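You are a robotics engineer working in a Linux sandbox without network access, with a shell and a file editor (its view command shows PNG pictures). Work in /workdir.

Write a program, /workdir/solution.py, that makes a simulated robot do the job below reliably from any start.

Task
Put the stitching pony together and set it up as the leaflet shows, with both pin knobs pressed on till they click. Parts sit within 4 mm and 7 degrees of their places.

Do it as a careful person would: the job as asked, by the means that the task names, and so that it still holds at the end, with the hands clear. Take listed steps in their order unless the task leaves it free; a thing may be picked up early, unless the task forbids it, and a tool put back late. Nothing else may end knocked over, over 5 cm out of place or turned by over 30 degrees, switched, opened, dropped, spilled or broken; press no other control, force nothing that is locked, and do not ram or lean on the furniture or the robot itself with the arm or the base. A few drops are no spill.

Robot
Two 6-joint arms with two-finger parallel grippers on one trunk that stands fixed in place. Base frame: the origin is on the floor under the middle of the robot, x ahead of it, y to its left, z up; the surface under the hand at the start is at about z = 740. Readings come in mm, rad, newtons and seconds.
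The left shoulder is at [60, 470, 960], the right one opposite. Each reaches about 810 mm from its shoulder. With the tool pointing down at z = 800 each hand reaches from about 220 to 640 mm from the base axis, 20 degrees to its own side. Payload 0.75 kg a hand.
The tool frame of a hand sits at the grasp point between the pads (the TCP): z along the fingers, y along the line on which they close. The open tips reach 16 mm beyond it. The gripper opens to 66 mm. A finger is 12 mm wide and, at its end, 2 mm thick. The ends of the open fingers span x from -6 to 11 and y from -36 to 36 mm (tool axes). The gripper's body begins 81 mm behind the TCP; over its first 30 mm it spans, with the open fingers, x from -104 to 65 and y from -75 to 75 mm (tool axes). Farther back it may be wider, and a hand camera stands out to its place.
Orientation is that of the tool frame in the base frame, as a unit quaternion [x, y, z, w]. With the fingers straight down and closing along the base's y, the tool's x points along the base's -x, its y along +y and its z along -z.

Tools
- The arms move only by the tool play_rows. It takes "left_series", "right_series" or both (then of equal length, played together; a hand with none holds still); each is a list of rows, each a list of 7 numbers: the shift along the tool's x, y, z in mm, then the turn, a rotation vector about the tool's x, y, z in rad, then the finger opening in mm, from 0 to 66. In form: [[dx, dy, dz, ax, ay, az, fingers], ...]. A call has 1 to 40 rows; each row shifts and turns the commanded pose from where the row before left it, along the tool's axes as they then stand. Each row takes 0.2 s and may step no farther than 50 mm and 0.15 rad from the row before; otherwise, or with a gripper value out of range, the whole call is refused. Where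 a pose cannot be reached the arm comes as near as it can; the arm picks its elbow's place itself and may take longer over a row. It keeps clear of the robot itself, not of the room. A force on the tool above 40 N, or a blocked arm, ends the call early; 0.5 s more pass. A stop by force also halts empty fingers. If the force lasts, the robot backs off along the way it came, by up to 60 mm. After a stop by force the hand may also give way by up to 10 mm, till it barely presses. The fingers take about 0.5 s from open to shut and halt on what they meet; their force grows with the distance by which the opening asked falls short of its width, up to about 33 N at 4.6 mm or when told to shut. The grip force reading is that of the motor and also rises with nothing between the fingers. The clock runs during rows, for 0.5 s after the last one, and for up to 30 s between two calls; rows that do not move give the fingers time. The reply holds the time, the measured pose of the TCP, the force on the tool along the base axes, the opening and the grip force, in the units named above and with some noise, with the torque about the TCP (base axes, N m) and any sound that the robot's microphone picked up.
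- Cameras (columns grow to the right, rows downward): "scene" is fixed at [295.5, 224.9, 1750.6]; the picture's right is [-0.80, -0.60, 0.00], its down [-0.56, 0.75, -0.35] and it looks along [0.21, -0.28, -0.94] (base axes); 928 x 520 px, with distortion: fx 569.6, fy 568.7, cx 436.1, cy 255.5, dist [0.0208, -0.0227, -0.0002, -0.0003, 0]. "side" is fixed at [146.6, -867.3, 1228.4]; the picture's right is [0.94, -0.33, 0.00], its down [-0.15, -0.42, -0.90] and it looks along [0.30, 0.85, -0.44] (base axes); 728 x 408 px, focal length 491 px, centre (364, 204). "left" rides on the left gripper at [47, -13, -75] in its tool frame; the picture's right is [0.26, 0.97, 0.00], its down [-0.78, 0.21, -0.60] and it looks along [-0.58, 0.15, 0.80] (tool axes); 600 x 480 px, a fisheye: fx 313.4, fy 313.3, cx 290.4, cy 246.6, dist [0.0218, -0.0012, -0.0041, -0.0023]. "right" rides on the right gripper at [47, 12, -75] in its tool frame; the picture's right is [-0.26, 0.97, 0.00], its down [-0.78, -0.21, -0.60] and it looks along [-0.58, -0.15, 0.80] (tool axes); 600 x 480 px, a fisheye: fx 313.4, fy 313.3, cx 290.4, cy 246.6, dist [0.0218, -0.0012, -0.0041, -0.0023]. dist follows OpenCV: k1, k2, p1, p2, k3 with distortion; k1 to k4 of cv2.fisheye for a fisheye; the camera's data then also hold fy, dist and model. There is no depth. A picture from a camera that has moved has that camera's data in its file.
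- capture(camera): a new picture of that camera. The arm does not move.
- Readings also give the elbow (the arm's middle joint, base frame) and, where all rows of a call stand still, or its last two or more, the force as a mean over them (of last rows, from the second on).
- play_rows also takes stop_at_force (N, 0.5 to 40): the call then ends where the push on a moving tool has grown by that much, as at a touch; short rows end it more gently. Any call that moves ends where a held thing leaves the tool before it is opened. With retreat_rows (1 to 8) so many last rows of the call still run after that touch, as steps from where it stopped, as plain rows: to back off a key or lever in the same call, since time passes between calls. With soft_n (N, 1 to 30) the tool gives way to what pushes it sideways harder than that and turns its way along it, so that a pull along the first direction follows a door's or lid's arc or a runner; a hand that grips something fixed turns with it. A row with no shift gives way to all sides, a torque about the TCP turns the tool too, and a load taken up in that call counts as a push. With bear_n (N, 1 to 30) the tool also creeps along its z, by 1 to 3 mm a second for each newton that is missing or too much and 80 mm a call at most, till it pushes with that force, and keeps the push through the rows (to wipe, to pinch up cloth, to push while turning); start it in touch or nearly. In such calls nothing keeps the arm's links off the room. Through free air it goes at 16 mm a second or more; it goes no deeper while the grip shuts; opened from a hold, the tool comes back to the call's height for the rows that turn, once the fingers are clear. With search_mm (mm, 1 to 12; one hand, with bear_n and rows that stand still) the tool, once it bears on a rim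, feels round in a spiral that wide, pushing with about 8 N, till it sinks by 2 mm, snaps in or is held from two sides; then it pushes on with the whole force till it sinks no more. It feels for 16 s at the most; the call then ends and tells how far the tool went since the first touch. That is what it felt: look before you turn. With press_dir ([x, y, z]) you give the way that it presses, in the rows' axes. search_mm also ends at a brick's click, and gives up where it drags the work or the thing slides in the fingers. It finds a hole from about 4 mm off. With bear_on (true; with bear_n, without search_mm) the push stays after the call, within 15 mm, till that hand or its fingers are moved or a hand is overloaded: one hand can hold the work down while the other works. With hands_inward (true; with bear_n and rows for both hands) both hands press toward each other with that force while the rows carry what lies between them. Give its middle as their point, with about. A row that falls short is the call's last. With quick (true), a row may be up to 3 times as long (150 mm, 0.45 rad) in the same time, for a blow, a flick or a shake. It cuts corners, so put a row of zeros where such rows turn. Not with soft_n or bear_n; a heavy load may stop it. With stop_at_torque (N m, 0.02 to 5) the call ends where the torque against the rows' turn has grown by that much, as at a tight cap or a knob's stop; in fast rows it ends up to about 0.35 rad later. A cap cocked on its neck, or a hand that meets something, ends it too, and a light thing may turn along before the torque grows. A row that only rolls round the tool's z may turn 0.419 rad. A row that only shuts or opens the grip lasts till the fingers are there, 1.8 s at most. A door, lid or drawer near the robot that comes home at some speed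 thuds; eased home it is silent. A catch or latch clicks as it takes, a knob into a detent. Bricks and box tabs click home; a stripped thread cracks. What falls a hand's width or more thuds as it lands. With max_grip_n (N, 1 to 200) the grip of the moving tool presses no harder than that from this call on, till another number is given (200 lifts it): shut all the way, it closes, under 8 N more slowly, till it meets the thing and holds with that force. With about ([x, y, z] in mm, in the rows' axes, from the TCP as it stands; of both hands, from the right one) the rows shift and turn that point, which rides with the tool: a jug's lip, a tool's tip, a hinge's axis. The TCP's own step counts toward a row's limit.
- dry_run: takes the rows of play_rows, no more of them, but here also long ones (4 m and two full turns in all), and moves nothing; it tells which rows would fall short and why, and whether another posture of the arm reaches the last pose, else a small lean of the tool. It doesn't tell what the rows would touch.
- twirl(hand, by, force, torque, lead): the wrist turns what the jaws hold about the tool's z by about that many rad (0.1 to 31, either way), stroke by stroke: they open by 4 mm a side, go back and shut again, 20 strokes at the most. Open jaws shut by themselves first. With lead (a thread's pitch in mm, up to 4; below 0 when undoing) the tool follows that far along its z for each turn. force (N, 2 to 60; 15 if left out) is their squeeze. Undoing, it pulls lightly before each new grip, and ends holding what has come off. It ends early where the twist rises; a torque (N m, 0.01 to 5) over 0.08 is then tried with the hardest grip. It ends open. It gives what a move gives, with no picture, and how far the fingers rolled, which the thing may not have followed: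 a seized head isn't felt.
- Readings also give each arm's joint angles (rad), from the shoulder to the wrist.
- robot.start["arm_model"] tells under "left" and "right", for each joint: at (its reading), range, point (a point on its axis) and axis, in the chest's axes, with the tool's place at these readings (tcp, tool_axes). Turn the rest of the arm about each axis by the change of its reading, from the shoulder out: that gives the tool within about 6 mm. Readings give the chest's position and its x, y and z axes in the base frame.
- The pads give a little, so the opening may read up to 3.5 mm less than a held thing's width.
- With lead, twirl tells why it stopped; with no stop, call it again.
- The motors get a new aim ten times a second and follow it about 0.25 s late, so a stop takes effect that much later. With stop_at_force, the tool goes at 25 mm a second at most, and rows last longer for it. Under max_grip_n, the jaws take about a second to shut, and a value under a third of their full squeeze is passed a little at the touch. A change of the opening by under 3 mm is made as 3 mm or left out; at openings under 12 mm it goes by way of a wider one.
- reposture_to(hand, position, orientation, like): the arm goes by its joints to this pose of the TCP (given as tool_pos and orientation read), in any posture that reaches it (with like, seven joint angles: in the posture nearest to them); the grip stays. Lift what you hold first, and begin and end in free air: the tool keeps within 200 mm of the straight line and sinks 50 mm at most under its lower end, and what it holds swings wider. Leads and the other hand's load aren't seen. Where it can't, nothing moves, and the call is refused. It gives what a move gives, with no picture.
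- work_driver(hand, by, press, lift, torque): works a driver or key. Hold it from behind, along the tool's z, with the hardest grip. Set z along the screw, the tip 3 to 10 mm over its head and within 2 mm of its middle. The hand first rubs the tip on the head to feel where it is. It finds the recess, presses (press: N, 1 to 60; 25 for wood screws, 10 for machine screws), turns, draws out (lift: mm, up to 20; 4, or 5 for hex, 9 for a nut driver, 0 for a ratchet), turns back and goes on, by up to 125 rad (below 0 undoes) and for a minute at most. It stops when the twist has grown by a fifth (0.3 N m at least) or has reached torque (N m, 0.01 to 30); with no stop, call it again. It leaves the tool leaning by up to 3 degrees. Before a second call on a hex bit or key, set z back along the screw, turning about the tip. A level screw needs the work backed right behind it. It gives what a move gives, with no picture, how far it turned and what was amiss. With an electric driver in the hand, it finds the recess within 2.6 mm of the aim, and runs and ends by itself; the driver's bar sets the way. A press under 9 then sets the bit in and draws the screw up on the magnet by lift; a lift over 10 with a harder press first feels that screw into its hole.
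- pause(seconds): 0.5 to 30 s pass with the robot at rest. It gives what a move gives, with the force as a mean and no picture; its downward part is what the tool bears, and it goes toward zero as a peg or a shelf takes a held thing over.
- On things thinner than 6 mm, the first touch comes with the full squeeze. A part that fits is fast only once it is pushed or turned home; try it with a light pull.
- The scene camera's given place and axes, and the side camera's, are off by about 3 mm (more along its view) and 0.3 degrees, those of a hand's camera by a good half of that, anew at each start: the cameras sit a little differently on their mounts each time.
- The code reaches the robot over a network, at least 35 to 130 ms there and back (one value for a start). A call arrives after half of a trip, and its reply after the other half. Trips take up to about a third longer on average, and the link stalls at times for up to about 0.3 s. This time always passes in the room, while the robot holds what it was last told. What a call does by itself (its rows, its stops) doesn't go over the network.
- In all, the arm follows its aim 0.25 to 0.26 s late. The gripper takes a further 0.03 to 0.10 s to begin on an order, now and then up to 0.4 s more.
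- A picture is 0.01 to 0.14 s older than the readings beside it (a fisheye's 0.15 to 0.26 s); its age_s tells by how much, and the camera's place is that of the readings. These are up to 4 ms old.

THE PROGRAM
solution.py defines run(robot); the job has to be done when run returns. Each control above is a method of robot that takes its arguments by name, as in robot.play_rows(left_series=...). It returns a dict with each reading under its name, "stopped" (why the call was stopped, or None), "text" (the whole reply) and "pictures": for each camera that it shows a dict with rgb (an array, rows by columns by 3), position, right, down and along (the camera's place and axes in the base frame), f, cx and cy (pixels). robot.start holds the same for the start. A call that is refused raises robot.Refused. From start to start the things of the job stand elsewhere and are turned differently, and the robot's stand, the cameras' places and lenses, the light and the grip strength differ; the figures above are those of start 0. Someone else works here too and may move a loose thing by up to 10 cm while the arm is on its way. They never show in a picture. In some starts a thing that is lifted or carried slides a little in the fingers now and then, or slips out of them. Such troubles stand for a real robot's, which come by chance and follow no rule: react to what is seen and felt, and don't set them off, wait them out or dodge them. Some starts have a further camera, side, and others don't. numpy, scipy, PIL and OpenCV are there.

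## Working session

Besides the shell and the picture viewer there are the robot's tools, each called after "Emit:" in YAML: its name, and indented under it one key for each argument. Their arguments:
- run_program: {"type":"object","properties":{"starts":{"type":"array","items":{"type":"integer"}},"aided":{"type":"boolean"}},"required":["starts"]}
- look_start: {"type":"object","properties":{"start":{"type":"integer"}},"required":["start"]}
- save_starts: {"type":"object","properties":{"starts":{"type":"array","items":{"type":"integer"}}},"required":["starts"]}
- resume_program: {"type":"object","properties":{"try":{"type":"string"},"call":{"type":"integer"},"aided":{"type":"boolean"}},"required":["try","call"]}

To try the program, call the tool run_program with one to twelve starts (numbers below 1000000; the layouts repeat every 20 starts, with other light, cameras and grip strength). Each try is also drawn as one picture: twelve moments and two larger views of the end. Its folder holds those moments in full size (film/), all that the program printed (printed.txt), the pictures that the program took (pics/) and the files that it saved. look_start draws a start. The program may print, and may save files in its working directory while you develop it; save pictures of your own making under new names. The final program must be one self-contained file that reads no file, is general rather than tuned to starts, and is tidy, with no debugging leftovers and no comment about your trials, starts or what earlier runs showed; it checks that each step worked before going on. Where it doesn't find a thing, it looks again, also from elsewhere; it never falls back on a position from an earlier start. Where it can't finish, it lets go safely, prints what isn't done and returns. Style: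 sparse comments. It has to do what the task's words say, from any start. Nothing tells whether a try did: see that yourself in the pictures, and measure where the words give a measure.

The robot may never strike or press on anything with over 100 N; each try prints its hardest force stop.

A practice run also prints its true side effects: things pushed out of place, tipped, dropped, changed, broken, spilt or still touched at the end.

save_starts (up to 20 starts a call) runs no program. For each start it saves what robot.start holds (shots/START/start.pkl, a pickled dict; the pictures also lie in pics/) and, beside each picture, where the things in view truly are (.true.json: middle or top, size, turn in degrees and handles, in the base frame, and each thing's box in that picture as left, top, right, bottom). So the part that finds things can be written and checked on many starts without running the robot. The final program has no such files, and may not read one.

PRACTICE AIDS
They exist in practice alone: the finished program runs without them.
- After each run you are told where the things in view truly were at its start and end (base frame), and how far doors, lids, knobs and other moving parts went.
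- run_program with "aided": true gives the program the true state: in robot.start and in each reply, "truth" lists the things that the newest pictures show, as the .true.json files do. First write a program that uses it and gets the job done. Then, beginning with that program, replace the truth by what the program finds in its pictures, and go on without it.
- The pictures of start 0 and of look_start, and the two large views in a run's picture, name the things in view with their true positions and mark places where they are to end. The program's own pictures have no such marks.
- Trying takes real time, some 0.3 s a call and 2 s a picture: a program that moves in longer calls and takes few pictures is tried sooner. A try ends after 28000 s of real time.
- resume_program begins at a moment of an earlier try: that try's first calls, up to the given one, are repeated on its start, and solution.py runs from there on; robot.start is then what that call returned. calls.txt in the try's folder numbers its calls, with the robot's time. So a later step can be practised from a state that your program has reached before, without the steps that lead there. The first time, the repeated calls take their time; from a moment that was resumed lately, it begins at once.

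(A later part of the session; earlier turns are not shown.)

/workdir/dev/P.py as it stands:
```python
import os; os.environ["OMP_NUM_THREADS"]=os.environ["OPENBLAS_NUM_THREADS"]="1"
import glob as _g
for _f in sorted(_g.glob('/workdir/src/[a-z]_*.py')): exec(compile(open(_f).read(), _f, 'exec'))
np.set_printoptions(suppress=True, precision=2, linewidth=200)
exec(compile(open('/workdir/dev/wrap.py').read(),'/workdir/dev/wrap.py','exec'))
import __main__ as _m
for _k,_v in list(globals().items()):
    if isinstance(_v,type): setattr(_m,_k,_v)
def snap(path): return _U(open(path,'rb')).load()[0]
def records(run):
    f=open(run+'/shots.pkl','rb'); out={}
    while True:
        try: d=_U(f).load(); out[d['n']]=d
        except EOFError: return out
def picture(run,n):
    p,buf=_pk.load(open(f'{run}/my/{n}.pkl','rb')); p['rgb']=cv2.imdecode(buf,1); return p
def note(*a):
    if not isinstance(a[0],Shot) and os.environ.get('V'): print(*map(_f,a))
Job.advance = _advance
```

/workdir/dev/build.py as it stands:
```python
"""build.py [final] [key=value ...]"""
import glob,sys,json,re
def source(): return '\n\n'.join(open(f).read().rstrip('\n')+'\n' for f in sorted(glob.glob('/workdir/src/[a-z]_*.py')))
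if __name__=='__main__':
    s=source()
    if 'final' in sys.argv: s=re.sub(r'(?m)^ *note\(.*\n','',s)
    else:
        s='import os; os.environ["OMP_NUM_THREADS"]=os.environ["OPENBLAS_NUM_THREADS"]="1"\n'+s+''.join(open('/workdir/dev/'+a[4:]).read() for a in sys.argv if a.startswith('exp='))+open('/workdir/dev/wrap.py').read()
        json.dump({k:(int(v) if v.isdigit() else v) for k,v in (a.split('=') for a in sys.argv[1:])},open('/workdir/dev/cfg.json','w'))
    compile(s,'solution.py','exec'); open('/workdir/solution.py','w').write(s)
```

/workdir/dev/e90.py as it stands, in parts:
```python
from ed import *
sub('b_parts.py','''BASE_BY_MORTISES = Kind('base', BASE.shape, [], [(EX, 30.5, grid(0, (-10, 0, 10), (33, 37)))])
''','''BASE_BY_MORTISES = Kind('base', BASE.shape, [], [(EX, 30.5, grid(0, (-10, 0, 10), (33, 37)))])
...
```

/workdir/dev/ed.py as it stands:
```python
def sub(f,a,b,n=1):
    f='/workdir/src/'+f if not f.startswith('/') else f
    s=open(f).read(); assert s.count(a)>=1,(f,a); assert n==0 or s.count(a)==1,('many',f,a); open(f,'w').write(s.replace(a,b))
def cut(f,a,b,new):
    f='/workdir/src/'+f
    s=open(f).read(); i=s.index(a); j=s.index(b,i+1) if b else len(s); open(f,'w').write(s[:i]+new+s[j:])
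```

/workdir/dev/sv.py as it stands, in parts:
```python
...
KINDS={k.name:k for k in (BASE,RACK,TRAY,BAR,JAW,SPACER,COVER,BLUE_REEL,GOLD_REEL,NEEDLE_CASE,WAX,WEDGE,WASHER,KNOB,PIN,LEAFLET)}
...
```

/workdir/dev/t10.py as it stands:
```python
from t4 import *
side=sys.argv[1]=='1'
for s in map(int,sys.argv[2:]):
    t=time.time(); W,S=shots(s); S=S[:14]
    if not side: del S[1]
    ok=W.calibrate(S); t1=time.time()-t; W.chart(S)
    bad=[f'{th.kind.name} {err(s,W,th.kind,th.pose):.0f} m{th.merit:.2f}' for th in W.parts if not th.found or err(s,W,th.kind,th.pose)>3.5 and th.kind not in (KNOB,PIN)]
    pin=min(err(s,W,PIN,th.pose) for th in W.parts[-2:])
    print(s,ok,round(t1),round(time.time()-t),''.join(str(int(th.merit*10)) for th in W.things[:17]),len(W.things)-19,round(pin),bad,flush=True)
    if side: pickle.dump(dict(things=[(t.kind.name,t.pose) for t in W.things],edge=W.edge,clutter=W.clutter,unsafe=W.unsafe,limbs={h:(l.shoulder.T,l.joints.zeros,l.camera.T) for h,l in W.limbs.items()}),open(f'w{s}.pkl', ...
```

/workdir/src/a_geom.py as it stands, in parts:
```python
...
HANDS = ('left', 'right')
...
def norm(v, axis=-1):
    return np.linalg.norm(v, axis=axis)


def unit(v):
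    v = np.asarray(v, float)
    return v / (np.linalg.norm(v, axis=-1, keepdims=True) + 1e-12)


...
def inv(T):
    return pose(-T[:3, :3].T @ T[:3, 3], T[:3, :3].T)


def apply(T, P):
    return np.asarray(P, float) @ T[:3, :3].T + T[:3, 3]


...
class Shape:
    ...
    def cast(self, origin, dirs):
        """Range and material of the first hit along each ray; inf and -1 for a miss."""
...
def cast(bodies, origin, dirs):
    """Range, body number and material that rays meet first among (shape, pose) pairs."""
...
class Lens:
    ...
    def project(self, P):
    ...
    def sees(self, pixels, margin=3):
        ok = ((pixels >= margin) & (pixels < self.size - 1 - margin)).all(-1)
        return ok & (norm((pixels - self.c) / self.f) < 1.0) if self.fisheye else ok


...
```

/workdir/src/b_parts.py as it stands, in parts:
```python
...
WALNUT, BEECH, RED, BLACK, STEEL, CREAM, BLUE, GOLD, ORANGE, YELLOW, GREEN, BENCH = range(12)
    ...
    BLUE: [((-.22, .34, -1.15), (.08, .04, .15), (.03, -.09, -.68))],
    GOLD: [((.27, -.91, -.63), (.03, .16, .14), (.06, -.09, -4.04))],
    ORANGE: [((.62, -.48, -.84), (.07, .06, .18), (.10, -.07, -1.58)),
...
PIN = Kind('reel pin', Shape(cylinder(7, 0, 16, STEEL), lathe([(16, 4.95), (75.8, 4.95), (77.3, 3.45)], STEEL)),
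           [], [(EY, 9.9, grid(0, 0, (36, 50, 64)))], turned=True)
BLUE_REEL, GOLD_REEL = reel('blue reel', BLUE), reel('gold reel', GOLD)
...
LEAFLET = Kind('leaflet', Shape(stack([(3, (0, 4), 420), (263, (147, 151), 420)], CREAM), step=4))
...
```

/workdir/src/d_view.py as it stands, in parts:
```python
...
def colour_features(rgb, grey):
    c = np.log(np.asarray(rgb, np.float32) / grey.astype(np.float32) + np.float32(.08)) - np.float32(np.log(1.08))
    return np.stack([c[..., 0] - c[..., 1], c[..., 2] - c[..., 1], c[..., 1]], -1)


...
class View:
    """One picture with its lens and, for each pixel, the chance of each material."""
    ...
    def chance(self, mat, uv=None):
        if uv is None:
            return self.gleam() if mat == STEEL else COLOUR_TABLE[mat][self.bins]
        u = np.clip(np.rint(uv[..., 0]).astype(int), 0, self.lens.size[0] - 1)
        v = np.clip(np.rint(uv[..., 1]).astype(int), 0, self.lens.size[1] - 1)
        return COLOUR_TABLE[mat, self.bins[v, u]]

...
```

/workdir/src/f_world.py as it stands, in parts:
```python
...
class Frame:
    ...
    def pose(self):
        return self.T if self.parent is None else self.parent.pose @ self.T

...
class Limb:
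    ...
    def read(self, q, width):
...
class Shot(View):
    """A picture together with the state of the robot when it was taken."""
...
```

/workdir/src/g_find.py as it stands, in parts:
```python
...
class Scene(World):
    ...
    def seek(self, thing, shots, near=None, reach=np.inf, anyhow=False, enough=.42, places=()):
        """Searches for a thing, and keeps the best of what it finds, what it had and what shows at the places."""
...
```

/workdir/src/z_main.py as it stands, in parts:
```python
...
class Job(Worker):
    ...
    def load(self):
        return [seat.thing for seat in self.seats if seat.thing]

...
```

```bash
cd /workdir/dev; cp -r ../src /tmp/src_bak14; cat > t54.py <<'EOF'
from sv import *
import sys
run=glob.glob('/workdir/runs/056_start217')[0]; R=records(run); job=snap(f'{run}/snap1424.pkl'); W=job.scene
th=[t for t in W.parts if t.kind is GOLD_REEL][0]
job2=snap(f'{run}/snap1513.pkl')
for h in HANDS: W.limbs[h].read(job2.scene.limbs[h].joints.q, 66.)
def S(ns):
    out=[]
    for n in ns:
        p=picture(run,n); name=R[n]['name'] if n in R else ('scene' if p['rgb'].shape[1]>800 else 'side')
        s=Shot(W,name,p)
        if n in R: s.pose,s.blockers=R[n]['pose'],R[n]['blockers']
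        out.append(s)
    return out
last=th.middle; print(last, th.upset, th.found)
for ns in ([415],[415,416],[415,416,417,418,419]):
  for near,reach in ((last,140),(None,np.inf)):
    t=time.time(); th.found=False; ok=W.seek(th,S(ns),near,reach,True,.3); print(ns,reach,ok,round(th.merit,2),th.middle,th.pose[:3,2],round(time.time()-t,1))
EOF
python3 t54.py
cat > e93.py <<'EOF'
from ed import *
sub('b_parts.py', """    GOLD: [((.27, -.91, -.63), (.03, .16, .14), (.06, -.09, -4.04))],""",
"""    GOLD: [((.27, -.91, -.63), (.03, .16, .14), (.06, -.09, -4.04)),
           ((.15, -1.0, -.07), (.07, .12, .13), (-.30, -.90, .10))],""")
EOF
PYTHONPATH=. python3 e93.py; python3 t54.py; python3 t53.py
```

```text
[518.88 -82.30 901.69] True False
[415] 140 False 0.0 [518.88 -82.30 901.69] [0.27 0.81 0.52] 0.2
[415] inf False 0.03 [518.88 -82.30 901.69] [0.27 0.81 0.52] 0.7
[415, 416] 140 False 0.0 [518.88 -82.30 901.69] [0.27 0.81 0.52] 0.3
[415, 416] inf False 0.02 [518.88 -82.30 901.69] [0.27 0.81 0.52] 0.8
[415, 416, 417, 418, 419] 140 False 0.0 [518.88 -82.30 901.69] [0.27 0.81 0.52] 0.5
[415, 416, 417, 418, 419] inf False 0.04 [518.88 -82.30 901.69] [0.27 0.81 0.52] 1.2
[518.88 -82.30 901.69] True False
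[415] 140 True 0.6 [ 639.14 -152.05  759.06] [-0.34  0.94 -0.00] 0.4
[415] inf True 0.68 [ 638.01 -152.47  759.05] [-0.13  0.99  0.00] 0.8
[415, 416] 140 True 0.56 [ 638.22 -156.51  766.42] [-0.12  0.90 -0.41] 0.4
[415, 416] inf False 0.29 [ 638.22 -156.51  766.42] [-0.12  0.90 -0.41] 0.8
[415, 416, 417, 418, 419] 140 True 0.74 [ 640.33 -152.62  758.99] [ 0.29 -0.96  0.00] 0.7
[415, 416, 417, 418, 419] inf True 0.75 [ 640.26 -152.68  759.05] [-0.29  0.96 -0.00] 1.2
415 scene 232 [ 0.23 -1.06  0.00] [0.02 0.15 0.07] [-0.13  0.02  0.09] [0.89 0.17 0.00 0.00]
416 side 28 [ 0.19 -0.92 -0.00] [0.01 0.07 0.15] [-0.36  0.03  0.08] [0.91 0.13 0.00 0.00]
417 right 681 [ 0.14 -1.02 -0.12] [0.10 0.17 0.18] [-0.49 -0.07  0.08] [0.98 0.01 0.00 0.00]
418 right 1856 [ 0.02 -0.90  0.00] [0.05 0.10 0.06] [-0.10  0.01  0.07] [0.96 0.01 0.00 0.00]
419 left 493 [ 0.15 -0.85 -0.04] [0.05 0.16 0.10] [-0.27 -0.00  0.05] [0.68 0.42 0.00 0.00]
421 side 28 [ 0.19 -0.92 -0.00] [0.02 0.07 0.15] [-0.35  0.04  0.09] [0.91 0.13 0.00 0.00]
429 right 338 [ 0.13 -0.98 -0.09] [0.10 0.17 0.17] [-0.42 -0.04  0.10] [0.97 0.02 0.00 0.00]
430 none
431 right 891 [ 0.19 -1.01 -0.10] [0.05 0.21 0.10] [-0.32 -0.08  0.04] [0.84 0.19 0.00 0.00]
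432 right 492 [ 0.11 -1.01 -0.06] [0.08 0.17 0.12] [-0.34 -0.02  0.06] [0.98 0.01 0.00 0.00]
433 right 284 [ 0.21 -1.01 -0.22] [0.07 0.17 0.22] [-0.66 -0.17  0.05] [0.93 0.12 0.00 0.00]
[ 0.16 -0.97 -0.07] -0.30067253011759926 0.06915534131684097 [ 0.10 -1.17] 0.12690143 0.1617799
```

```bash
cd /workdir/dev; (python3 t10.py 1 0 1 2 3 4 5 6 7 8 9 > /tmp/a1.txt 2>&1 &) ; python3 t10.py 1 10 11 12 13 14 15 16 17 18 19 > /tmp/a2.txt 2>&1; sleep 15; cat /tmp/a1.txt /tmp/a2.txt; ls -d ../runs/*/my | wc -l; df -h /workdir | tail -1
```

```text
0 True 11 35 87788849877988888 2 1 []
1 True 10 37 88888779875998888 2 1 []
2 True 9 29 98778988887885779 2 1 []
3 True 9 29 98788789877988888 2 1 []
4 True 9 30 87787789877888898 2 2 []
5 True 9 27 87778889877978898 2 1 []
6 True 9 31 98897889977888898 2 1 []
7 True 10 33 97888889886987888 3 1 []
8 True 11 34 77797879977988898 2 1 ['jaw 4 m0.74']
10 True 9 29 98888889887988897 2 1 []
11 True 10 32 87688888877987898 2 1 []
12 True 11 32 87678889977988889 2 1 []
13 True 8 25 88788889877988898 2 2 []
14 True 9 30 98787888977988898 2 1 []
15 True 10 34 98797889887988888 2 1 []
16 True 9 29 98788889877988889 2 1 []
17 True 9 28 88888888977987989 2 1 []
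18 True 10 30 88789889977988898 3 1 []
19 True 9 30 87788789987898888 2 1 []
62
/dev/vda        252G   26G   56G  32% /
```

```bash
cd /workdir; cat src/f_world.py
```

```text
# ---------------------------------------------------------------- the estimate of the whole scene

class Frame:
    """A pose relative to a parent frame; its error is six entries of the world's covariance."""

    def __init__(self, world, T, parent=None, shift=0., turn=0.):
        self.world, self.T, self.parent = world, T, parent
        self.slot = slice(6 * len(world.frames), 6 * len(world.frames) + 6)
        world.frames.append(self)
        world.cov = np.pad(world.cov, (0, 6))
        self.forget(spread_of(pose(), shift, turn))

    @property
    def pose(self):
        return self.T if self.parent is None else self.parent.pose @ self.T

    def own_jacobian(self):
        return np.eye(6)

    def step(self, d):
        self.T = stepped(self.T, d)

    def jacobian(self, relative_to=None):
        J = np.zeros((6, len(self.world.cov))) if self.parent is None else adjoint(inv(self.T)) @ self.parent.jacobian()
        J[:, self.slot] = self.own_jacobian()
        if relative_to is not None:
            J -= adjoint(inv(self.pose) @ relative_to.pose) @ relative_to.jacobian()
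        return J

    def doubt(self, relative_to=None):
        J = self.jacobian(relative_to)
        return J @ self.world.cov @ J.T + 1e-10 * np.eye(6)

    def forget(self, cov):
        self.world.cov[self.slot], self.world.cov[:, self.slot] = 0, 0
        self.world.cov[self.slot, self.slot] = cov

    def loosen(self, cov):
        self.world.cov[self.slot, self.slot] += cov

    def attach(self, parent, S=np.eye(4)):
        """Changes its parent, and moves its own axes by S, without moving it."""
        A = np.eye(len(self.world.cov))
        A[self.slot] = adjoint(inv(S)) @ self.jacobian(parent)
        self.T, self.parent = (self.pose if parent is None else inv(parent.pose) @ self.pose) @ S, parent
        self.world.cov = A @ self.world.cov @ A.T


class Joints(Frame):
    """The tool as the joints give it; its error lies in the joints' zeros."""

    def __init__(self, world, shoulder):
        self.q, self.zeros = np.zeros(6), np.zeros(6)
        super().__init__(world, pose(), shoulder)

    def own_jacobian(self):
        return tool_jacobian(self.q + self.zeros)

    def step(self, d):
        self.zeros = self.zeros + d
        self.T = links(self.q + self.zeros)[2]


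class Limb:
    """Where one arm and its camera truly are."""

    def __init__(self, world, hand, shoulder):
        self.hand, self.width, self.origin = hand, OPEN, shoulder
        self.shoulder = Frame(world, pose(shoulder))
        self.joints = Joints(world, self.shoulder)
        self.tool = Frame(world, pose(), self.joints)
        self.camera = Frame(world, camera_mount(hand), self.tool, (1.2, 1.2, 2.4), .14)
        self.forget()

    def forget(self):
        self.shoulder.T = pose(self.origin)
        self.shoulder.forget(spread_of(pose(), (4, 4, 1.5), (.4, .4, .05)))
        self.joints.forget(np.diag((np.array([1, .8, .8, 2.5, 2, 2.5]) * DEG) ** 2))

    def read(self, q, width):
        moved = np.abs(q - self.joints.q).max()
        self.joints.q, self.width = q, width
        self.joints.step(np.zeros(6))
        if moved > .12:
            self.tool.T = pose()
            self.tool.forget(spread_of(pose(), .3, .08))
            self.joints.loosen(np.eye(6) * (.004 * DEG) ** 2)
        else:
            self.tool.loosen(spread_of(pose(), .03 + 1.5 * moved, .01 + .4 * moved))

    def posture(self, T):
        """The joint readings at which the tool truly stands at T."""
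        return posture(inv(self.shoulder.T) @ T) - self.joints.zeros

    def tool_at(self, q):
        return self.shoulder.T @ links(q + self.joints.zeros)[2]

    def gazes(self, target, eyes, rolls):
        """Tool poses, by eye and roll, that show the target in the clear upper middle of the hand's picture."""
        mount = self.camera.T
        gaze = turn_onto(mount[:3, :3] @ unit([0, -.3, 1]), EZ)
        way = unit(target - np.atleast_2d(eyes))
        facing = spin(2, np.arctan2(way[:, 1], way[:, 0])) @ spin(1, np.arccos(way[:, 2]))
        R = facing[:, None] @ spin(2, rolls) @ gaze
        return poses(np.atleast_2d(eyes)[:, None] - R @ mount[:3, 3], R)

    def solids(self, own_camera=False, q=None):
        tool = self.tool.pose if q is None else self.tool_at(q)
        fingers = [(FINGER_SHADOWS[side], tool @ pose((0, side * self.width / 2, 0))) for side in (1, -1)]
        upper, fore, _ = links((self.joints.q if q is None else q) + self.joints.zeros)
        rest = [(PALM, tool), (FORE_LINK, self.shoulder.T @ fore), (UPPER_LINK, self.shoulder.T @ upper)]
        return fingers if own_camera else fingers + rest


class Thing(Frame):
    def __init__(self, world, kind):
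        super().__init__(world, pose())
        self.kind, self.shape, self.found, self.seat = kind, kind.shape, False, None
        self.merit, self.upset, self.doubted, self.searches, self.shunned = 0., False, False, 0, []
        self.nudged = 0

    @property
    def middle(self):
        return apply(self.pose, self.shape.middle)

    def put(self, T, parent=None, shift=4., turn=5.):
        """Sets it down at T, relative to the parent; flat on the table, it can only slide and spin."""
        self.T, self.parent, self.found = T, parent, True
        rest = resting(self.kind, T) if parent is None else None
        if rest is None:
            self.forget(spread_of(T, shift, turn, self.shape.middle))
        else:
            self.T = rest
            self.forget(spread_of(rest, (shift, shift, .3), (.2, .2, turn), self.shape.middle))

    def unseat(self):
        if self.seat:
            self.seat.thing, self.seat.settled, self.seat.clicked, self.seat = None, None, self.kind is not KNOB, None
        self.attach(None)

    def lose(self):
        if not (self.seat and self.seat.locked):
            self.unseat()
            self.found, self.upset, self.searches, self.shunned = False, True, 0, []

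    def mishaps(self):
        """Ever wider doubts, for what may have befallen it since it was last seen."""
        T, middle = self.T, self.shape.middle
        if any(self.parent is limb.tool for limb in self.world.limbs.values()):
            return [spread_of(T, (d, .1, d), (.2 + d / 5, 3 * d, .2 + d / 5), apply(inv(T), PAD)) for d in (.4, 3, 8)]
        if self.seat:
            sizes = (.2,) if self.seat.locked else (.2, 4, 14)
            return [spread_of(T, d / 6 + d * np.abs(self.seat.out), d / 3, middle) for d in sizes]
        free = float(resting(self.kind, self.pose) is None)
        return [spread_of(T, np.array([1, 1, free]) * d, np.array([free, free, 1]) * d * 60 / self.shape.radius, middle)
                for d in (0, 3, 10)]


def resting(kind, T, height=3., tilt=3.5):
    """The pose flat on the table that is next to T, if there is one."""
    middle = kind.shape.middle
    ups = np.array([S[:3, :3] @ U[2, :3] for U in kind.rests for S in kind.alike])
    up = ups[(ups @ T[2, :3]).argmax()]
    if kind.turned and abs(up[2]) < .99:
        up = np.r_[unit(T[2, :2]) * norm(up[:2]), up[2]]
    R = turn_onto(T[:3, :3] @ up, EZ) @ T[:3, :3]
    flat = pose(apply(T, middle) - R @ middle, R)
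    lift = TABLE - apply(flat, kind.shape.hull)[:, 2].min() + (kind.shape.lo[2] if up[2] > .99 else 0)
    return shifted(flat, EZ * lift) if abs(lift) < height and up @ T[2, :3] > np.cos(tilt * DEG) else None


class Shot(View):
    """A picture together with the state of the robot when it was taken."""

    def __init__(self, world, name, picture):
        super().__init__(name, picture, world.greys.get(name))
        world.greys.setdefault(name, self.grey)
        if name not in world.cameras:
            world.cameras[name] = Frame(world, self.nominal, None, (3.5, 3.5, 6), .4)
        self.camera, self.world = world.cameras[name], world
        self.readings = {hand: (limb.joints.q, limb.width) for hand, limb in world.limbs.items()}
        self.refresh()

    def refresh(self):
        self.pose = self.camera.pose
        self.blockers = [solid for hand, limb in self.world.limbs.items() for solid in limb.solids(hand == self.name)]

    def backdrop(self):
        """Which pixels look past the table."""
        width, height = self.lens.size
        rays = self.lens.rays(grid(np.arange(1.5, height, 4), np.arange(1.5, width, 4), 0)[:, 1::-1]) @ self.pose[:3, :3].T
        spots = self.pose[:3, 3] + rays * (self.pose[2, 3] - TABLE) / np.maximum(-rays[:, 2:], 1e-3)
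        off = np.uint8(self.world.inset(spots) < 0).reshape(len(np.arange(1.5, height, 4)), -1)
        return cv2.resize(off, (width, height), interpolation=cv2.INTER_NEAREST) > 0

    def bare(self, spots):
        """The chance that the bare table shows at these points; nan where they are out of view."""
        P = apply(inv(self.pose), spots)
        uv = self.lens.project(P)
        return np.where(self.lens.sees(uv) & (P[..., 2] > 10), self.chance(BENCH, uv) + self.chance(CREAM, uv), np.nan)


class World:
    def __init__(self, shoulders):
        self.frames, self.cov, self.greys, self.things = [], np.zeros((0, 0)), {}, []
        self.edge = np.array([200., 0.])
        self.limbs = {hand: Limb(self, hand, shoulders[hand]) for hand in HANDS}
        self.cameras = {hand: limb.camera for hand, limb in self.limbs.items()}

    def add(self, kind):
        self.things.append(Thing(self, kind))
        return self.things[-1]

    def inset(self, P):
        """How far points lie within the part of the table that is in use."""
        x, y = P[..., 0], P[..., 1]
        return np.minimum(np.minimum(x - self.edge[0] - self.edge[1] * y, 1000 - x), 780 - np.abs(y))

    def bodies(self, without=()):
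        return [(t.shape, t.pose) for t in self.things if t.found and t not in without]

    def correct(self, frame, reference, X, H, g=np.zeros(6)):
        """Takes in that the frame was measured at X from the reference, with information H and gradient g there."""
        taken = np.zeros(len(self.cov))
        for _ in range(3):
            J = frame.jacobian(reference)
            gain = self.cov @ J.T @ np.linalg.inv(np.eye(6) + H @ J @ self.cov @ J.T)
            now = frame.pose if reference is None else inv(reference.pose) @ frame.pose
            change = gain @ (g + H @ (between(now, X) + J @ taken)) - taken
            taken += change
            for f in self.frames:
                f.step(change[f.slot])
            if np.abs(change).max() < .2:
                break
        self.cov -= gain @ H @ J @ self.cov
        self.cov = (self.cov + self.cov.T) / 2

    def recall(self, readings):
        for hand, (q, width) in readings.items():
            self.limbs[hand].read(q, width)

    def haze(self, shot, thing, cov):
        """How far (px) the thing may be from where it is expected in the shot; None if it is out of view."""
        X = inv(shot.pose) @ thing.pose
        P = thing.shape.face[:60]
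        P = P[shot.lens.sees(shot.lens.project(apply(X, P)))]
        if len(P) < 6:
            return None
        rays = P[::6] - inv(X)[:3, 3]
        levers, sight = np.array([np.c_[np.eye(3), -skew(p)] for p in P[::6]]), unit(rays)[:, :, None]
        levers -= sight * (sight.transpose(0, 2, 1) @ levers)
        return np.sqrt(np.einsum('nij,jk,nik->n', levers, cov, levers).max()) * shot.lens.f[0] / norm(rays).mean()

    def match_colours(self, shot, thing, cov, haze):
        T, shape = thing.pose, thing.shape
        evidence, stiffness = Evidence(shot, thing.kind, self.bodies([thing]), 1 + haze / 25), np.linalg.inv(cov)

        def score(Ts):
            D = inv(T) @ Ts
            d = np.c_[D[:, :3, 3], Rotation.from_matrix(D[:, :3, :3]).as_rotvec()]
            return evidence.score(Ts, 500) - shape.area / 1500 * ((d @ stiffness) * d).sum(1)
        trials = scatter(np.tile(T, (300, 1, 1)), cov, 1.2)
        return climb(score, trials[np.argsort(-score(trials))[:3]], lambda Ts, s: scatter(Ts, cov, .8 * s), 12)[0][0]

    def measure(self, shot, thing, extra=0.):
        """Fits one thing in a shot, about where it may be; None if too little of it can be seen."""
        shot.refresh()
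        T, cov = thing.pose, thing.doubt(shot.camera) + extra
        haze, guess, reach = self.haze(shot, thing, cov), None, 2 * cov
        if haze is None:
            return None
        if haze > 9 and STEEL not in thing.kind.mats:
            guess, size = self.match_colours(shot, thing, cov, haze), thing.shape.radius
            rough = spread_of(guess, 2.5 + size / 30, 1 + 200 / size, thing.shape.middle)
            reach = np.linalg.inv(np.linalg.inv(rough) + np.linalg.inv(2 * cov))
        fit = Fit(thing.shape, T, cov, [shot], self.bodies([thing]), guess, reach)
        if fit.points < 8:
            return None
        d = between(T, fit.T)
        fit.surprise = np.sqrt(d @ np.linalg.solve(cov, d))
        return fit

    def track(self, shot, thing, doubts=(0.,), enough=.55):
        """Follows a thing in a shot, with the first of the doubts that explains it well; gives the fit or None."""
        best = None
        for k, extra in enumerate(doubts):
            fit = self.measure(shot, thing, extra)
            if fit is None:
                break
            fit.extra = extra
            fit.good = fit.share > enough + .06 * k and fit.hits > 6 + k * thing.shape.radius / 3
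            fit.good &= fit.surprise < (5.5 if k < 2 else 3.5)
            if best is None or fit.good and fit.share > best.share + .1 * (best.surprise < 5.5):
                best = fit
            if best.good and best.share > .74:
                break
        if best and best.good:
            thing.loosen(best.extra)
            self.correct(thing, shot.camera, inv(shot.pose) @ best.T, best.H, best.g)
            shot.refresh()
        return best

    def try_reversed(self, shot, thing):
        """Turns a thing end for end if it fits a close picture better so; of a cover, only the end face tells."""
        endwise = abs(unit(thing.middle - shot.pose[:3, 3]) @ thing.pose[:3, 2]) > .55
        fallen = thing.upset and thing.kind.turned and abs(thing.pose[2, 2]) < .5
        if thing.seat or not (fallen or endwise and thing.kind in (COVER, KNOB)):
            return
        flip, marks = thing.kind.about_middle(rx(np.pi)), []
        for _ in range(2):
            fit = self.measure(shot, thing, thing.mishaps()[int(fallen)])
            marks.append(fit.hits + fit.inner_hits - .4 * fit.points if fit else 0)
            thing.attach(thing.parent, flip)
        if marks[1] > max(marks[0], 0) + 3:
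            thing.attach(thing.parent, flip)
        note('  reversed?', thing.kind.name, marks, 'FLIPPED' * bool(marks[1] > max(marks[0], 0) + 3))

    def presence(self, shot, thing):
        """How well a thing shows where it should, by its colour or, steel, by its edges; nan if it is mostly hidden."""
        if STEEL in thing.kind.mats:
            fit = self.measure(shot, thing) if shot.name in HANDS else None
            return fit.share if fit and fit.points > 40 else np.nan
        bodies, eye = [(thing.shape, thing.pose)] + self.bodies([thing]), shot.pose[:3, 3]
        P = apply(thing.pose, thing.shape.face[:120] - 1.5 * thing.shape.face_normal[:120])
        uv = shot.lens.project(apply(inv(shot.pose), P))
        _, who, mat = cast(bodies + shot.blockers, eye, unit(P - eye))
        own = (who == 0) & (mat != CREAM) & shot.lens.sees(uv)
        return shot.chance(mat[own], uv[own]).mean() if own.mean() > .33 else np.nan

    def fit_fingers(self, shot):
        """Finds how the camera sits on the hand from the open fingers in its picture."""
        limb = self.limbs[shot.name]
        blades = Shape(*[Piece(FINGERS[s].pieces[0].verts + (0, s * limb.width / 2, 0), BLACK) for s in (1, -1)])
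        blades.rank[blades.points[:, 2] < -28] = np.inf
        shot.refresh()
        shot.blockers = []
        fit = Fit(blades, limb.tool.pose, limb.tool.doubt(limb.camera), [shot], [])
        if fit.share > .4:
            self.correct(limb.tool, limb.camera, inv(shot.pose) @ fit.T, fit.H, fit.g)
        shot.refresh()
        return fit
```

```bash
cd /workdir/dev; cat /tmp/a1.txt | tail -1; cat > t55.py <<'EOF'
"""colour coverage over recorded runs"""
from sv import *
import sys, collections
runs=sorted(os.path.dirname(d) for d in glob.glob('/workdir/runs/0[3-5]*/my'))[int(sys.argv[1])::2]
kinds={id(k.shape):k for k in KINDS.values()}
out=[]
for run in runs:
    try: R=records(run)
    except Exception as e: continue
    ns=[n for n in R if R[n]['name'] in HANDS]
    greys={}
    try:
        for n in range(1,15):
            p=picture(run,n); w=p['rgb'].shape[1]
            if w==600:
                name='left' if 'left' not in greys else ('right' if n>=8+('side' in greys) else 'left')
            else: name='scene' if w>800 else 'side'
            if name not in greys: greys[name]=View(name,p).grey
    except Exception as e: continue
    for n in ns[::4]:
        d=R[n]
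        try: v=View(d['name'],picture(run,n),greys.get(d['name']))
        except Exception: continue
        eye=d['pose'][:3,3]; F=None
        for k,(sh,T) in enumerate(d['bodies']):
            kd=kinds.get(id(sh))
            if kd is None or kd in (LEAFLET,PIN): continue
            P=apply(T,sh.face[:200]); N=sh.face_normal[:200]@T[:3,:3].T
            Pc=apply(inv(d['pose']),P); uv=v.lens.project(Pc)
            ok=v.lens.sees(uv)&(Pc[:,2]>10)&((unit(eye-P)*N).sum(1)>.35)&(sh.face_mat[:200]!=CREAM)&(norm(Pc)<380)
            if ok.sum()<15: continue
            dep,who,mat=cast(d['bodies']+d['blockers'],eye,unit(P[ok]-eye))
            vis=(who==k)&(np.abs(dep-norm(P[ok]-eye))<1.5)
            if vis.sum()<12: continue
            uv,N,mat=uv[ok][vis],N[ok][vis],sh.face_mat[:200][ok][vis]
            ch=v.chance(mat,uv); u=np.rint(uv).astype(int)
            f=colour_features(v.image[u[:,1],u[:,0]],v.grey)
            for name,m in (('top',N[:,2]>.6),('side',np.abs(N[:,2])<=.6)):
                if m.sum()>=8: out.append((os.path.basename(run),n,d['name'],kd.name,name,ch[m].mean(),np.median(f[m],0)))
pickle.dump(out,open(f'/tmp/cov{sys.argv[1]}.pkl','wb'))
EOF
(timeout 560 python3 t55.py 0 > /tmp/b0.txt 2>&1 &); timeout 560 python3 t55.py 1; sleep 10; cat /tmp/b0.txt; ls -la /tmp/cov*.pkl
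```

```text
9 True 9 30 98788889886988889 2 1 []
-rw-r--r-- 1 agent agent 1304804 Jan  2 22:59 /tmp/cov0.pkl
-rw-r--r-- 1 agent agent 1236014 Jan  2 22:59 /tmp/cov1.pkl
```

```bash
cd /workdir/dev; cat > t56.py <<'EOF'
import pickle, numpy as np, collections
np.set_printoptions(suppress=True, precision=2, linewidth=200)
D=pickle.load(open('/tmp/cov0.pkl','rb'))+pickle.load(open('/tmp/cov1.pkl','rb'))
G=collections.defaultdict(lambda: collections.defaultdict(list))
for run,n,cam,kind,face,ch,f in D: G[kind,face][run,cam].append((ch,f,n))
for key in sorted(G):
    rows=[(np.median([x[0] for x in v]),len(v),k,np.median([x[1] for x in v],0),v[len(v)//2][2]) for k,v in G[key].items() if len(v)>=2]
    rows.sort(key=lambda r:r[0]); a=np.array([r[0] for r in rows])
    if not len(a): continue
    print(key,len(a),np.percentile(a,[0,5,20,50]))
    for r in rows[:3]:
        if r[0]<.5: print('      %.2f'%r[0],r[1:])
EOF
python3 t56.py
```

```text
('base', 'side') 108 [0.81 0.9  0.94 0.98]
('base', 'top') 114 [0.93 0.94 0.97 0.99]
('beeswax', 'side') 108 [0.51 0.6  0.72 0.79]
('beeswax', 'top') 93 [0.26 0.88 0.93 0.96]
      0.26 (2, ('042_start97', 'left'), array([ 0.01, -0.19,  0.13], dtype=float32), 279)
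('blue reel', 'side') 110 [0.73 0.82 0.86 0.9 ]
('blue reel', 'top') 1 [0.97 0.97 0.97 0.97]
('cover', 'side') 114 [0.79 0.85 0.89 0.91]
('cover', 'top') 109 [0.92 0.94 0.96 0.97]
('draw bar', 'side') 102 [0.1  0.78 0.86 0.93]
      0.10 (2, ('045_start111', 'left'), array([ 0.13, -0.1 , -0.72], dtype=float32), 227)
      0.48 (2, ('045_start111', 'right'), array([ 0.27, -0.29, -0.94], dtype=float32), 249)
('draw bar', 'top') 103 [0.76 0.9  0.94 0.97]
('gold reel', 'side') 107 [0.68 0.84 0.88 0.92]
('jaw', 'side') 114 [0.89 0.91 0.93 0.95]
('jaw', 'top') 64 [0.69 0.96 0.98 0.99]
('knob', 'side') 114 [0.79 0.87 0.91 0.94]
('knob', 'top') 112 [0.57 0.65 0.71 0.78]
('needle case', 'side') 111 [0.73 0.81 0.85 0.91]
('needle case', 'top') 96 [0.45 0.66 0.83 0.93]
      0.45 (4, ('056_start177', 'left'), array([ 0.3 , -0.31, -0.18], dtype=float32), 319)
      0.45 (2, ('056_start217', 'right'), array([ 0.3 , -0.38, -0.23], dtype=float32), 478)
('pin tray', 'side') 110 [0.82 0.89 0.93 0.97]
('pin tray', 'top') 114 [0.94 1.   1.   1.  ]
('rack', 'side') 105 [0.94 0.96 0.99 1.  ]
('rack', 'top') 108 [0.94 0.98 1.   1.  ]
('spacer', 'side') 109 [0.87 0.92 0.95 0.96]
('spacer', 'top') 72 [0.66 0.79 0.9  0.97]
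('washer', 'side') 113 [0.62 0.72 0.81 0.88]
('washer', 'top') 107 [0.49 0.74 0.85 0.92]
      0.49 (3, ('048_start122', 'right'), array([ 0.11, -0.12, -1.18], dtype=float32), 184)
('wedge', 'side') 110 [0.73 0.8  0.86 0.91]
('wedge', 'top') 95 [0.83 0.93 0.96 0.98]
```

```bash
cd /workdir/dev; python3 build.py calls=2300 resume=/workdir/runs/056_start217/snap1424.pkl; sed -n 1420,1427p ../runs/056_start217/calls.txt
```

```text
1420 1957.5 s capture
1421 1962.7 s play_rows
1422 1963.5 s reposture_to
1423 1964.3 s reposture_to
1424 1966.3 s play_rows
1425 1967.3 s pause
1426 1967.4 s capture
1427 1967.6 s capture
```

Emit:
resume_program:
  try: "056_start217"
  call: 1424

```text
start 217: the program ran to its end; ended at 2612 s after 472 calls; force stops 0; side effects: none; picture: runs/057_start217/film.png
truly, at the start (base frame, mm): stitching pony base middle [601.0, 87.0, 761.0], turned -88.0 degrees; spacer block middle [740.0, 359.0, 781.0], turned 40.0 degrees; pony jaw middle [497.0, 381.0, 754.0], turned 155.0 degrees; leather jaw cover middle [399.0, -243.0, 751.0], turned 7.0 degrees; pony jaw middle [634.0, 380.0, 824.0], turned 95.0 degrees; leather jaw cover middle [760.0, -293.0, 751.0], turned 167.0 degrees; draw bar middle [412.0, -89.0, 747.0], turned -85.0 degrees; leather washer middle [358.0, 87.0, 757.0], turned -117.0 degrees; wedge middle [508.0, -173.0, 768.0], turned 32.0 degrees; reel pin middle [456.0, 215.0, 785.0], turned -77.0 degrees; thread reel middle [490.0, -96.0, 764.0], turned -168.0 degrees; reel pin middle [466.0, 170.0, 785.0], turned -77.0 degrees; thread reel middle [622.0, -237.0, 764.0], turned 145.0 degrees; needle case middle [486.0, -5.0, 771.0], turned -88.0 degrees; beeswax block middle [638.0,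 -318.0, 752.0], turned -66.0 degrees; pin knob middle [455.0, -266.0, 749.0], turned -173.0 degrees
truly, at the end (base frame, mm): stitching pony base middle [587.0, 73.0, 761.0], turned -94.0 degrees; spacer block middle [587.0, 73.0, 811.0], turned 86.0 degrees; pony jaw middle [585.0, 55.0, 838.0], turned -94.0 degrees; leather jaw cover middle [588.0, 83.0, 913.0], turned 86.0 degrees; pony jaw middle [588.0, 91.0, 838.0], turned 86.0 degrees; leather jaw cover middle [586.0, 63.0, 913.0], turned -94.0 degrees; draw bar middle [586.0, 71.0, 817.0], turned -95.0 degrees; leather washer middle [590.0, 111.0, 817.0], turned -94.0 degrees; wedge middle [591.0, 126.0, 822.0], turned -94.0 degrees; thread reel middle [569.0, 203.0, 788.0], turned -156.0 degrees; thread reel middle [623.0, 199.0, 788.0], turned 146.0 degrees; needle case middle [604.0, -55.0, 780.0], turned -66.0 degrees; beeswax block middle [551.0, -50.0, 769.0], turned -94.0 degrees; pin knob middle [568.0, 203.0, 825.0], turned -62.0 degrees; pin knob middle [624.0, 199.0, 825.0], turned 23.0 degrees; green mailer left front ear middle [401.0, -489.0, 741.0], turned to -0.0 degrees (shut 90.0, open 0.0)
truly, parts that move: green mailer left front ear turns from 90 (shut) to 0 (open) degrees: -0 at the start, -0 to -0 on the way, -0 at the end
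```

```bash
cd /workdir; grep -n -E "TROUBLE|SEATED|MEND|MISSING|FOUND|PLAN|STAGE|SHUFFLE|deliver|PRINT|CRASH|FINAL" runs/057_start217/log.txt | cut -c1-170; ls runs | tail -3
```

```text
16:1439/419 FOUND gold reel True 0.86 [639.0 -152.1 759.0] [0.1 1.0 -0.0]
17:1439/419   SHUFFLE gold reel None
44:1460/425   deliver gold reel relay [493.8 -156.6 758.9] [-0.5 0.8 0.0]
59:1475/430 PLAN gold reel (left) 7.63 grasp [-7.7 4.4 41.6] [0.7 -0.4 -0.5] 37 0
85:1495/436   deliver gold reel seat [570.0 202.3 765.4] [0.0 0.0 1.0]
147:1539/446   SEATED gold reel True [-0.9 0.6 0.4] [0.3 0.7 -0.2 0.1 0.0 0.0]
149:1541/448 PLAN knob (right left) 10.58 grasp [3.0 0.0 23.0] [0.0 0.0 -1.0] 20.90 0
175:1561/454   deliver knob relay [403.2 -20.5 740.0] [0.0 0.0 1.0]
189:1575/459 PLAN knob (left) 5.00 grasp [-1.2 -4.4 22.5] [0.0 0.1 -1.0] 20.90 0
220:1600/465   deliver knob seat [569.9 202.0 816.3] [-0.0 -0.0 1.0]
289:1639/477   SEATED knob True [0.1 0.5 1.2] [0.1 -0.1 1.0 0.1 1.3 -0.4]
291:1641/479 PLAN knob (right left) 12.88 grasp [2.7 -10.2 17.4] [-0.2 0.7 -0.7] 20.90 0
319:1663/485   deliver knob relay [421.9 -16.9 740.0] [0.0 0.0 1.0]
334:1678/490 PLAN knob (left) 5.17 grasp [3.0 5.2 21.8] [-0.1 -0.2 -1.0] 20.90 0
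363:1701/496   deliver knob seat [625.4 197.9 816.4] [-0.0 -0.0 1.0]
437:1745/508   SEATED knob True [-0.1 0.8 0.2] [-0.1 -0.5 0.5 -0.6 0.2 -0.4]
439:1747/510 PLAN needle case (right) 4.32 grasp [-4.2 0.0 48.6] [0.6 -0.0 -0.8] 17.80 0
466:1770/516   deliver needle case seat [605.3 -55.3 747.3] [-0.0 0.0 1.0]
510:1805/526   SEATED needle case True [1.8 0.5 1.7] [-0.3 -1.4 1.8 -1.6 0.4 0.1]
512:1807/528 PLAN beeswax (right) 6.13 grasp [0.0 -8.6 -2.5] [-0.0 0.5 0.9] 33.50 0
541:1833/534   deliver beeswax seat [552.4 -51.3 756.4] [-0.0 0.0 1.0]
584:1867/544   SEATED beeswax True [0.5 0.6 1.2] [-0.3 0.7 0.5 1.1 -0.3 -0.2]
666:1881/550 FINAL draw bar True [1.0 0.2 0.8]
667:1881/550 FINAL jaw True [1.0 0.1 0.2]
668:1881/550 FINAL jaw True [0.8 0.3 0.6]
669:1881/550 FINAL spacer True [0.7 0.3 0.5]
670:1881/550 FINAL cover True [-0.8 0.7 0.6]
671:1881/550 FINAL cover True [-0.7 0.6 1.1]
672:1881/550 FINAL blue reel True [-0.8 1.3 0.4]
673:1881/550 FINAL gold reel True [-0.9 0.2 0.4]
674:1881/550 FINAL needle case True [1.4 0.4 1.5]
675:1881/550 FINAL beeswax True [0.2 0.7 1.0]
676:1881/550 FINAL wedge True [0.4 0.3 0.6]
677:1881/550 FINAL washer True [-0.1 0.8 2.2]
678:1881/550 FINAL knob True [-0.0 0.8 0.5]
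679:1881/550 FINAL knob True [-0.1 0.5 1.2]
680:1881/550 FINAL reel pin False [0.8 0.2 0.3]
691:1887/552 FINAL reel pin False [0.6 0.2 0.8]
703:1896/556 PRINT The stitching pony is set up.
056_start197
056_start217
057_start217
```

View /workdir/runs/057_start217/film.png

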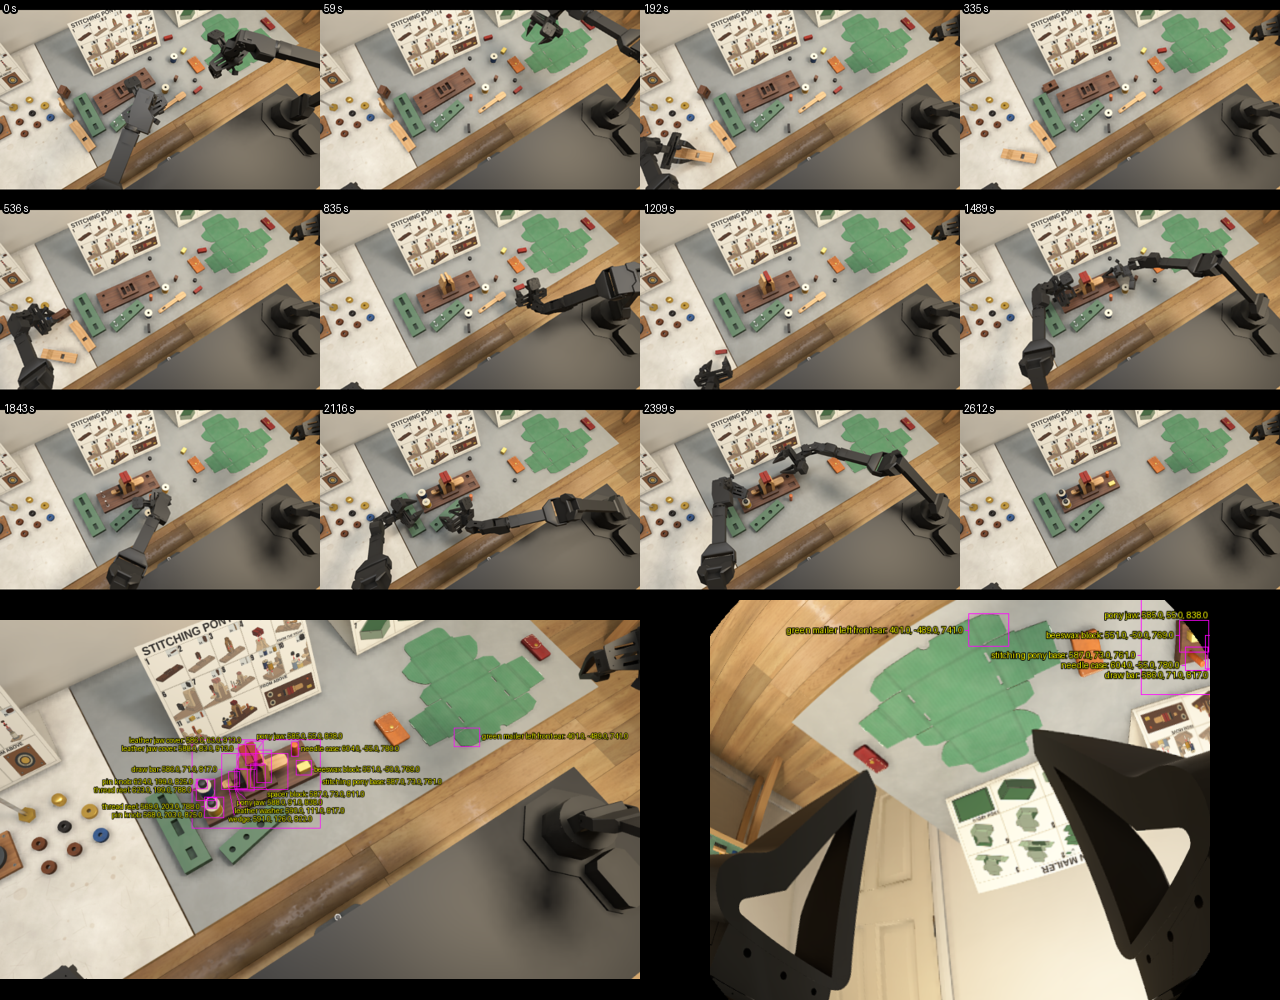

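```bash
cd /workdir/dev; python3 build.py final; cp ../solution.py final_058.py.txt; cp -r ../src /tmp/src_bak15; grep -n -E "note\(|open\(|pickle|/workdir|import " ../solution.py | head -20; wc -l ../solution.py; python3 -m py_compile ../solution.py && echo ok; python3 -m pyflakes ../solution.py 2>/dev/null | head
```

```text
7:import functools
8:import itertools
9:import re
11:import cv2
12:import numpy as np
13:from scipy.sparse.csgraph import dijkstra
14:from scipy.spatial import ConvexHull, KDTree
15:from scipy.spatial.transform import Rotation
3075 ../solution.py
ok
```

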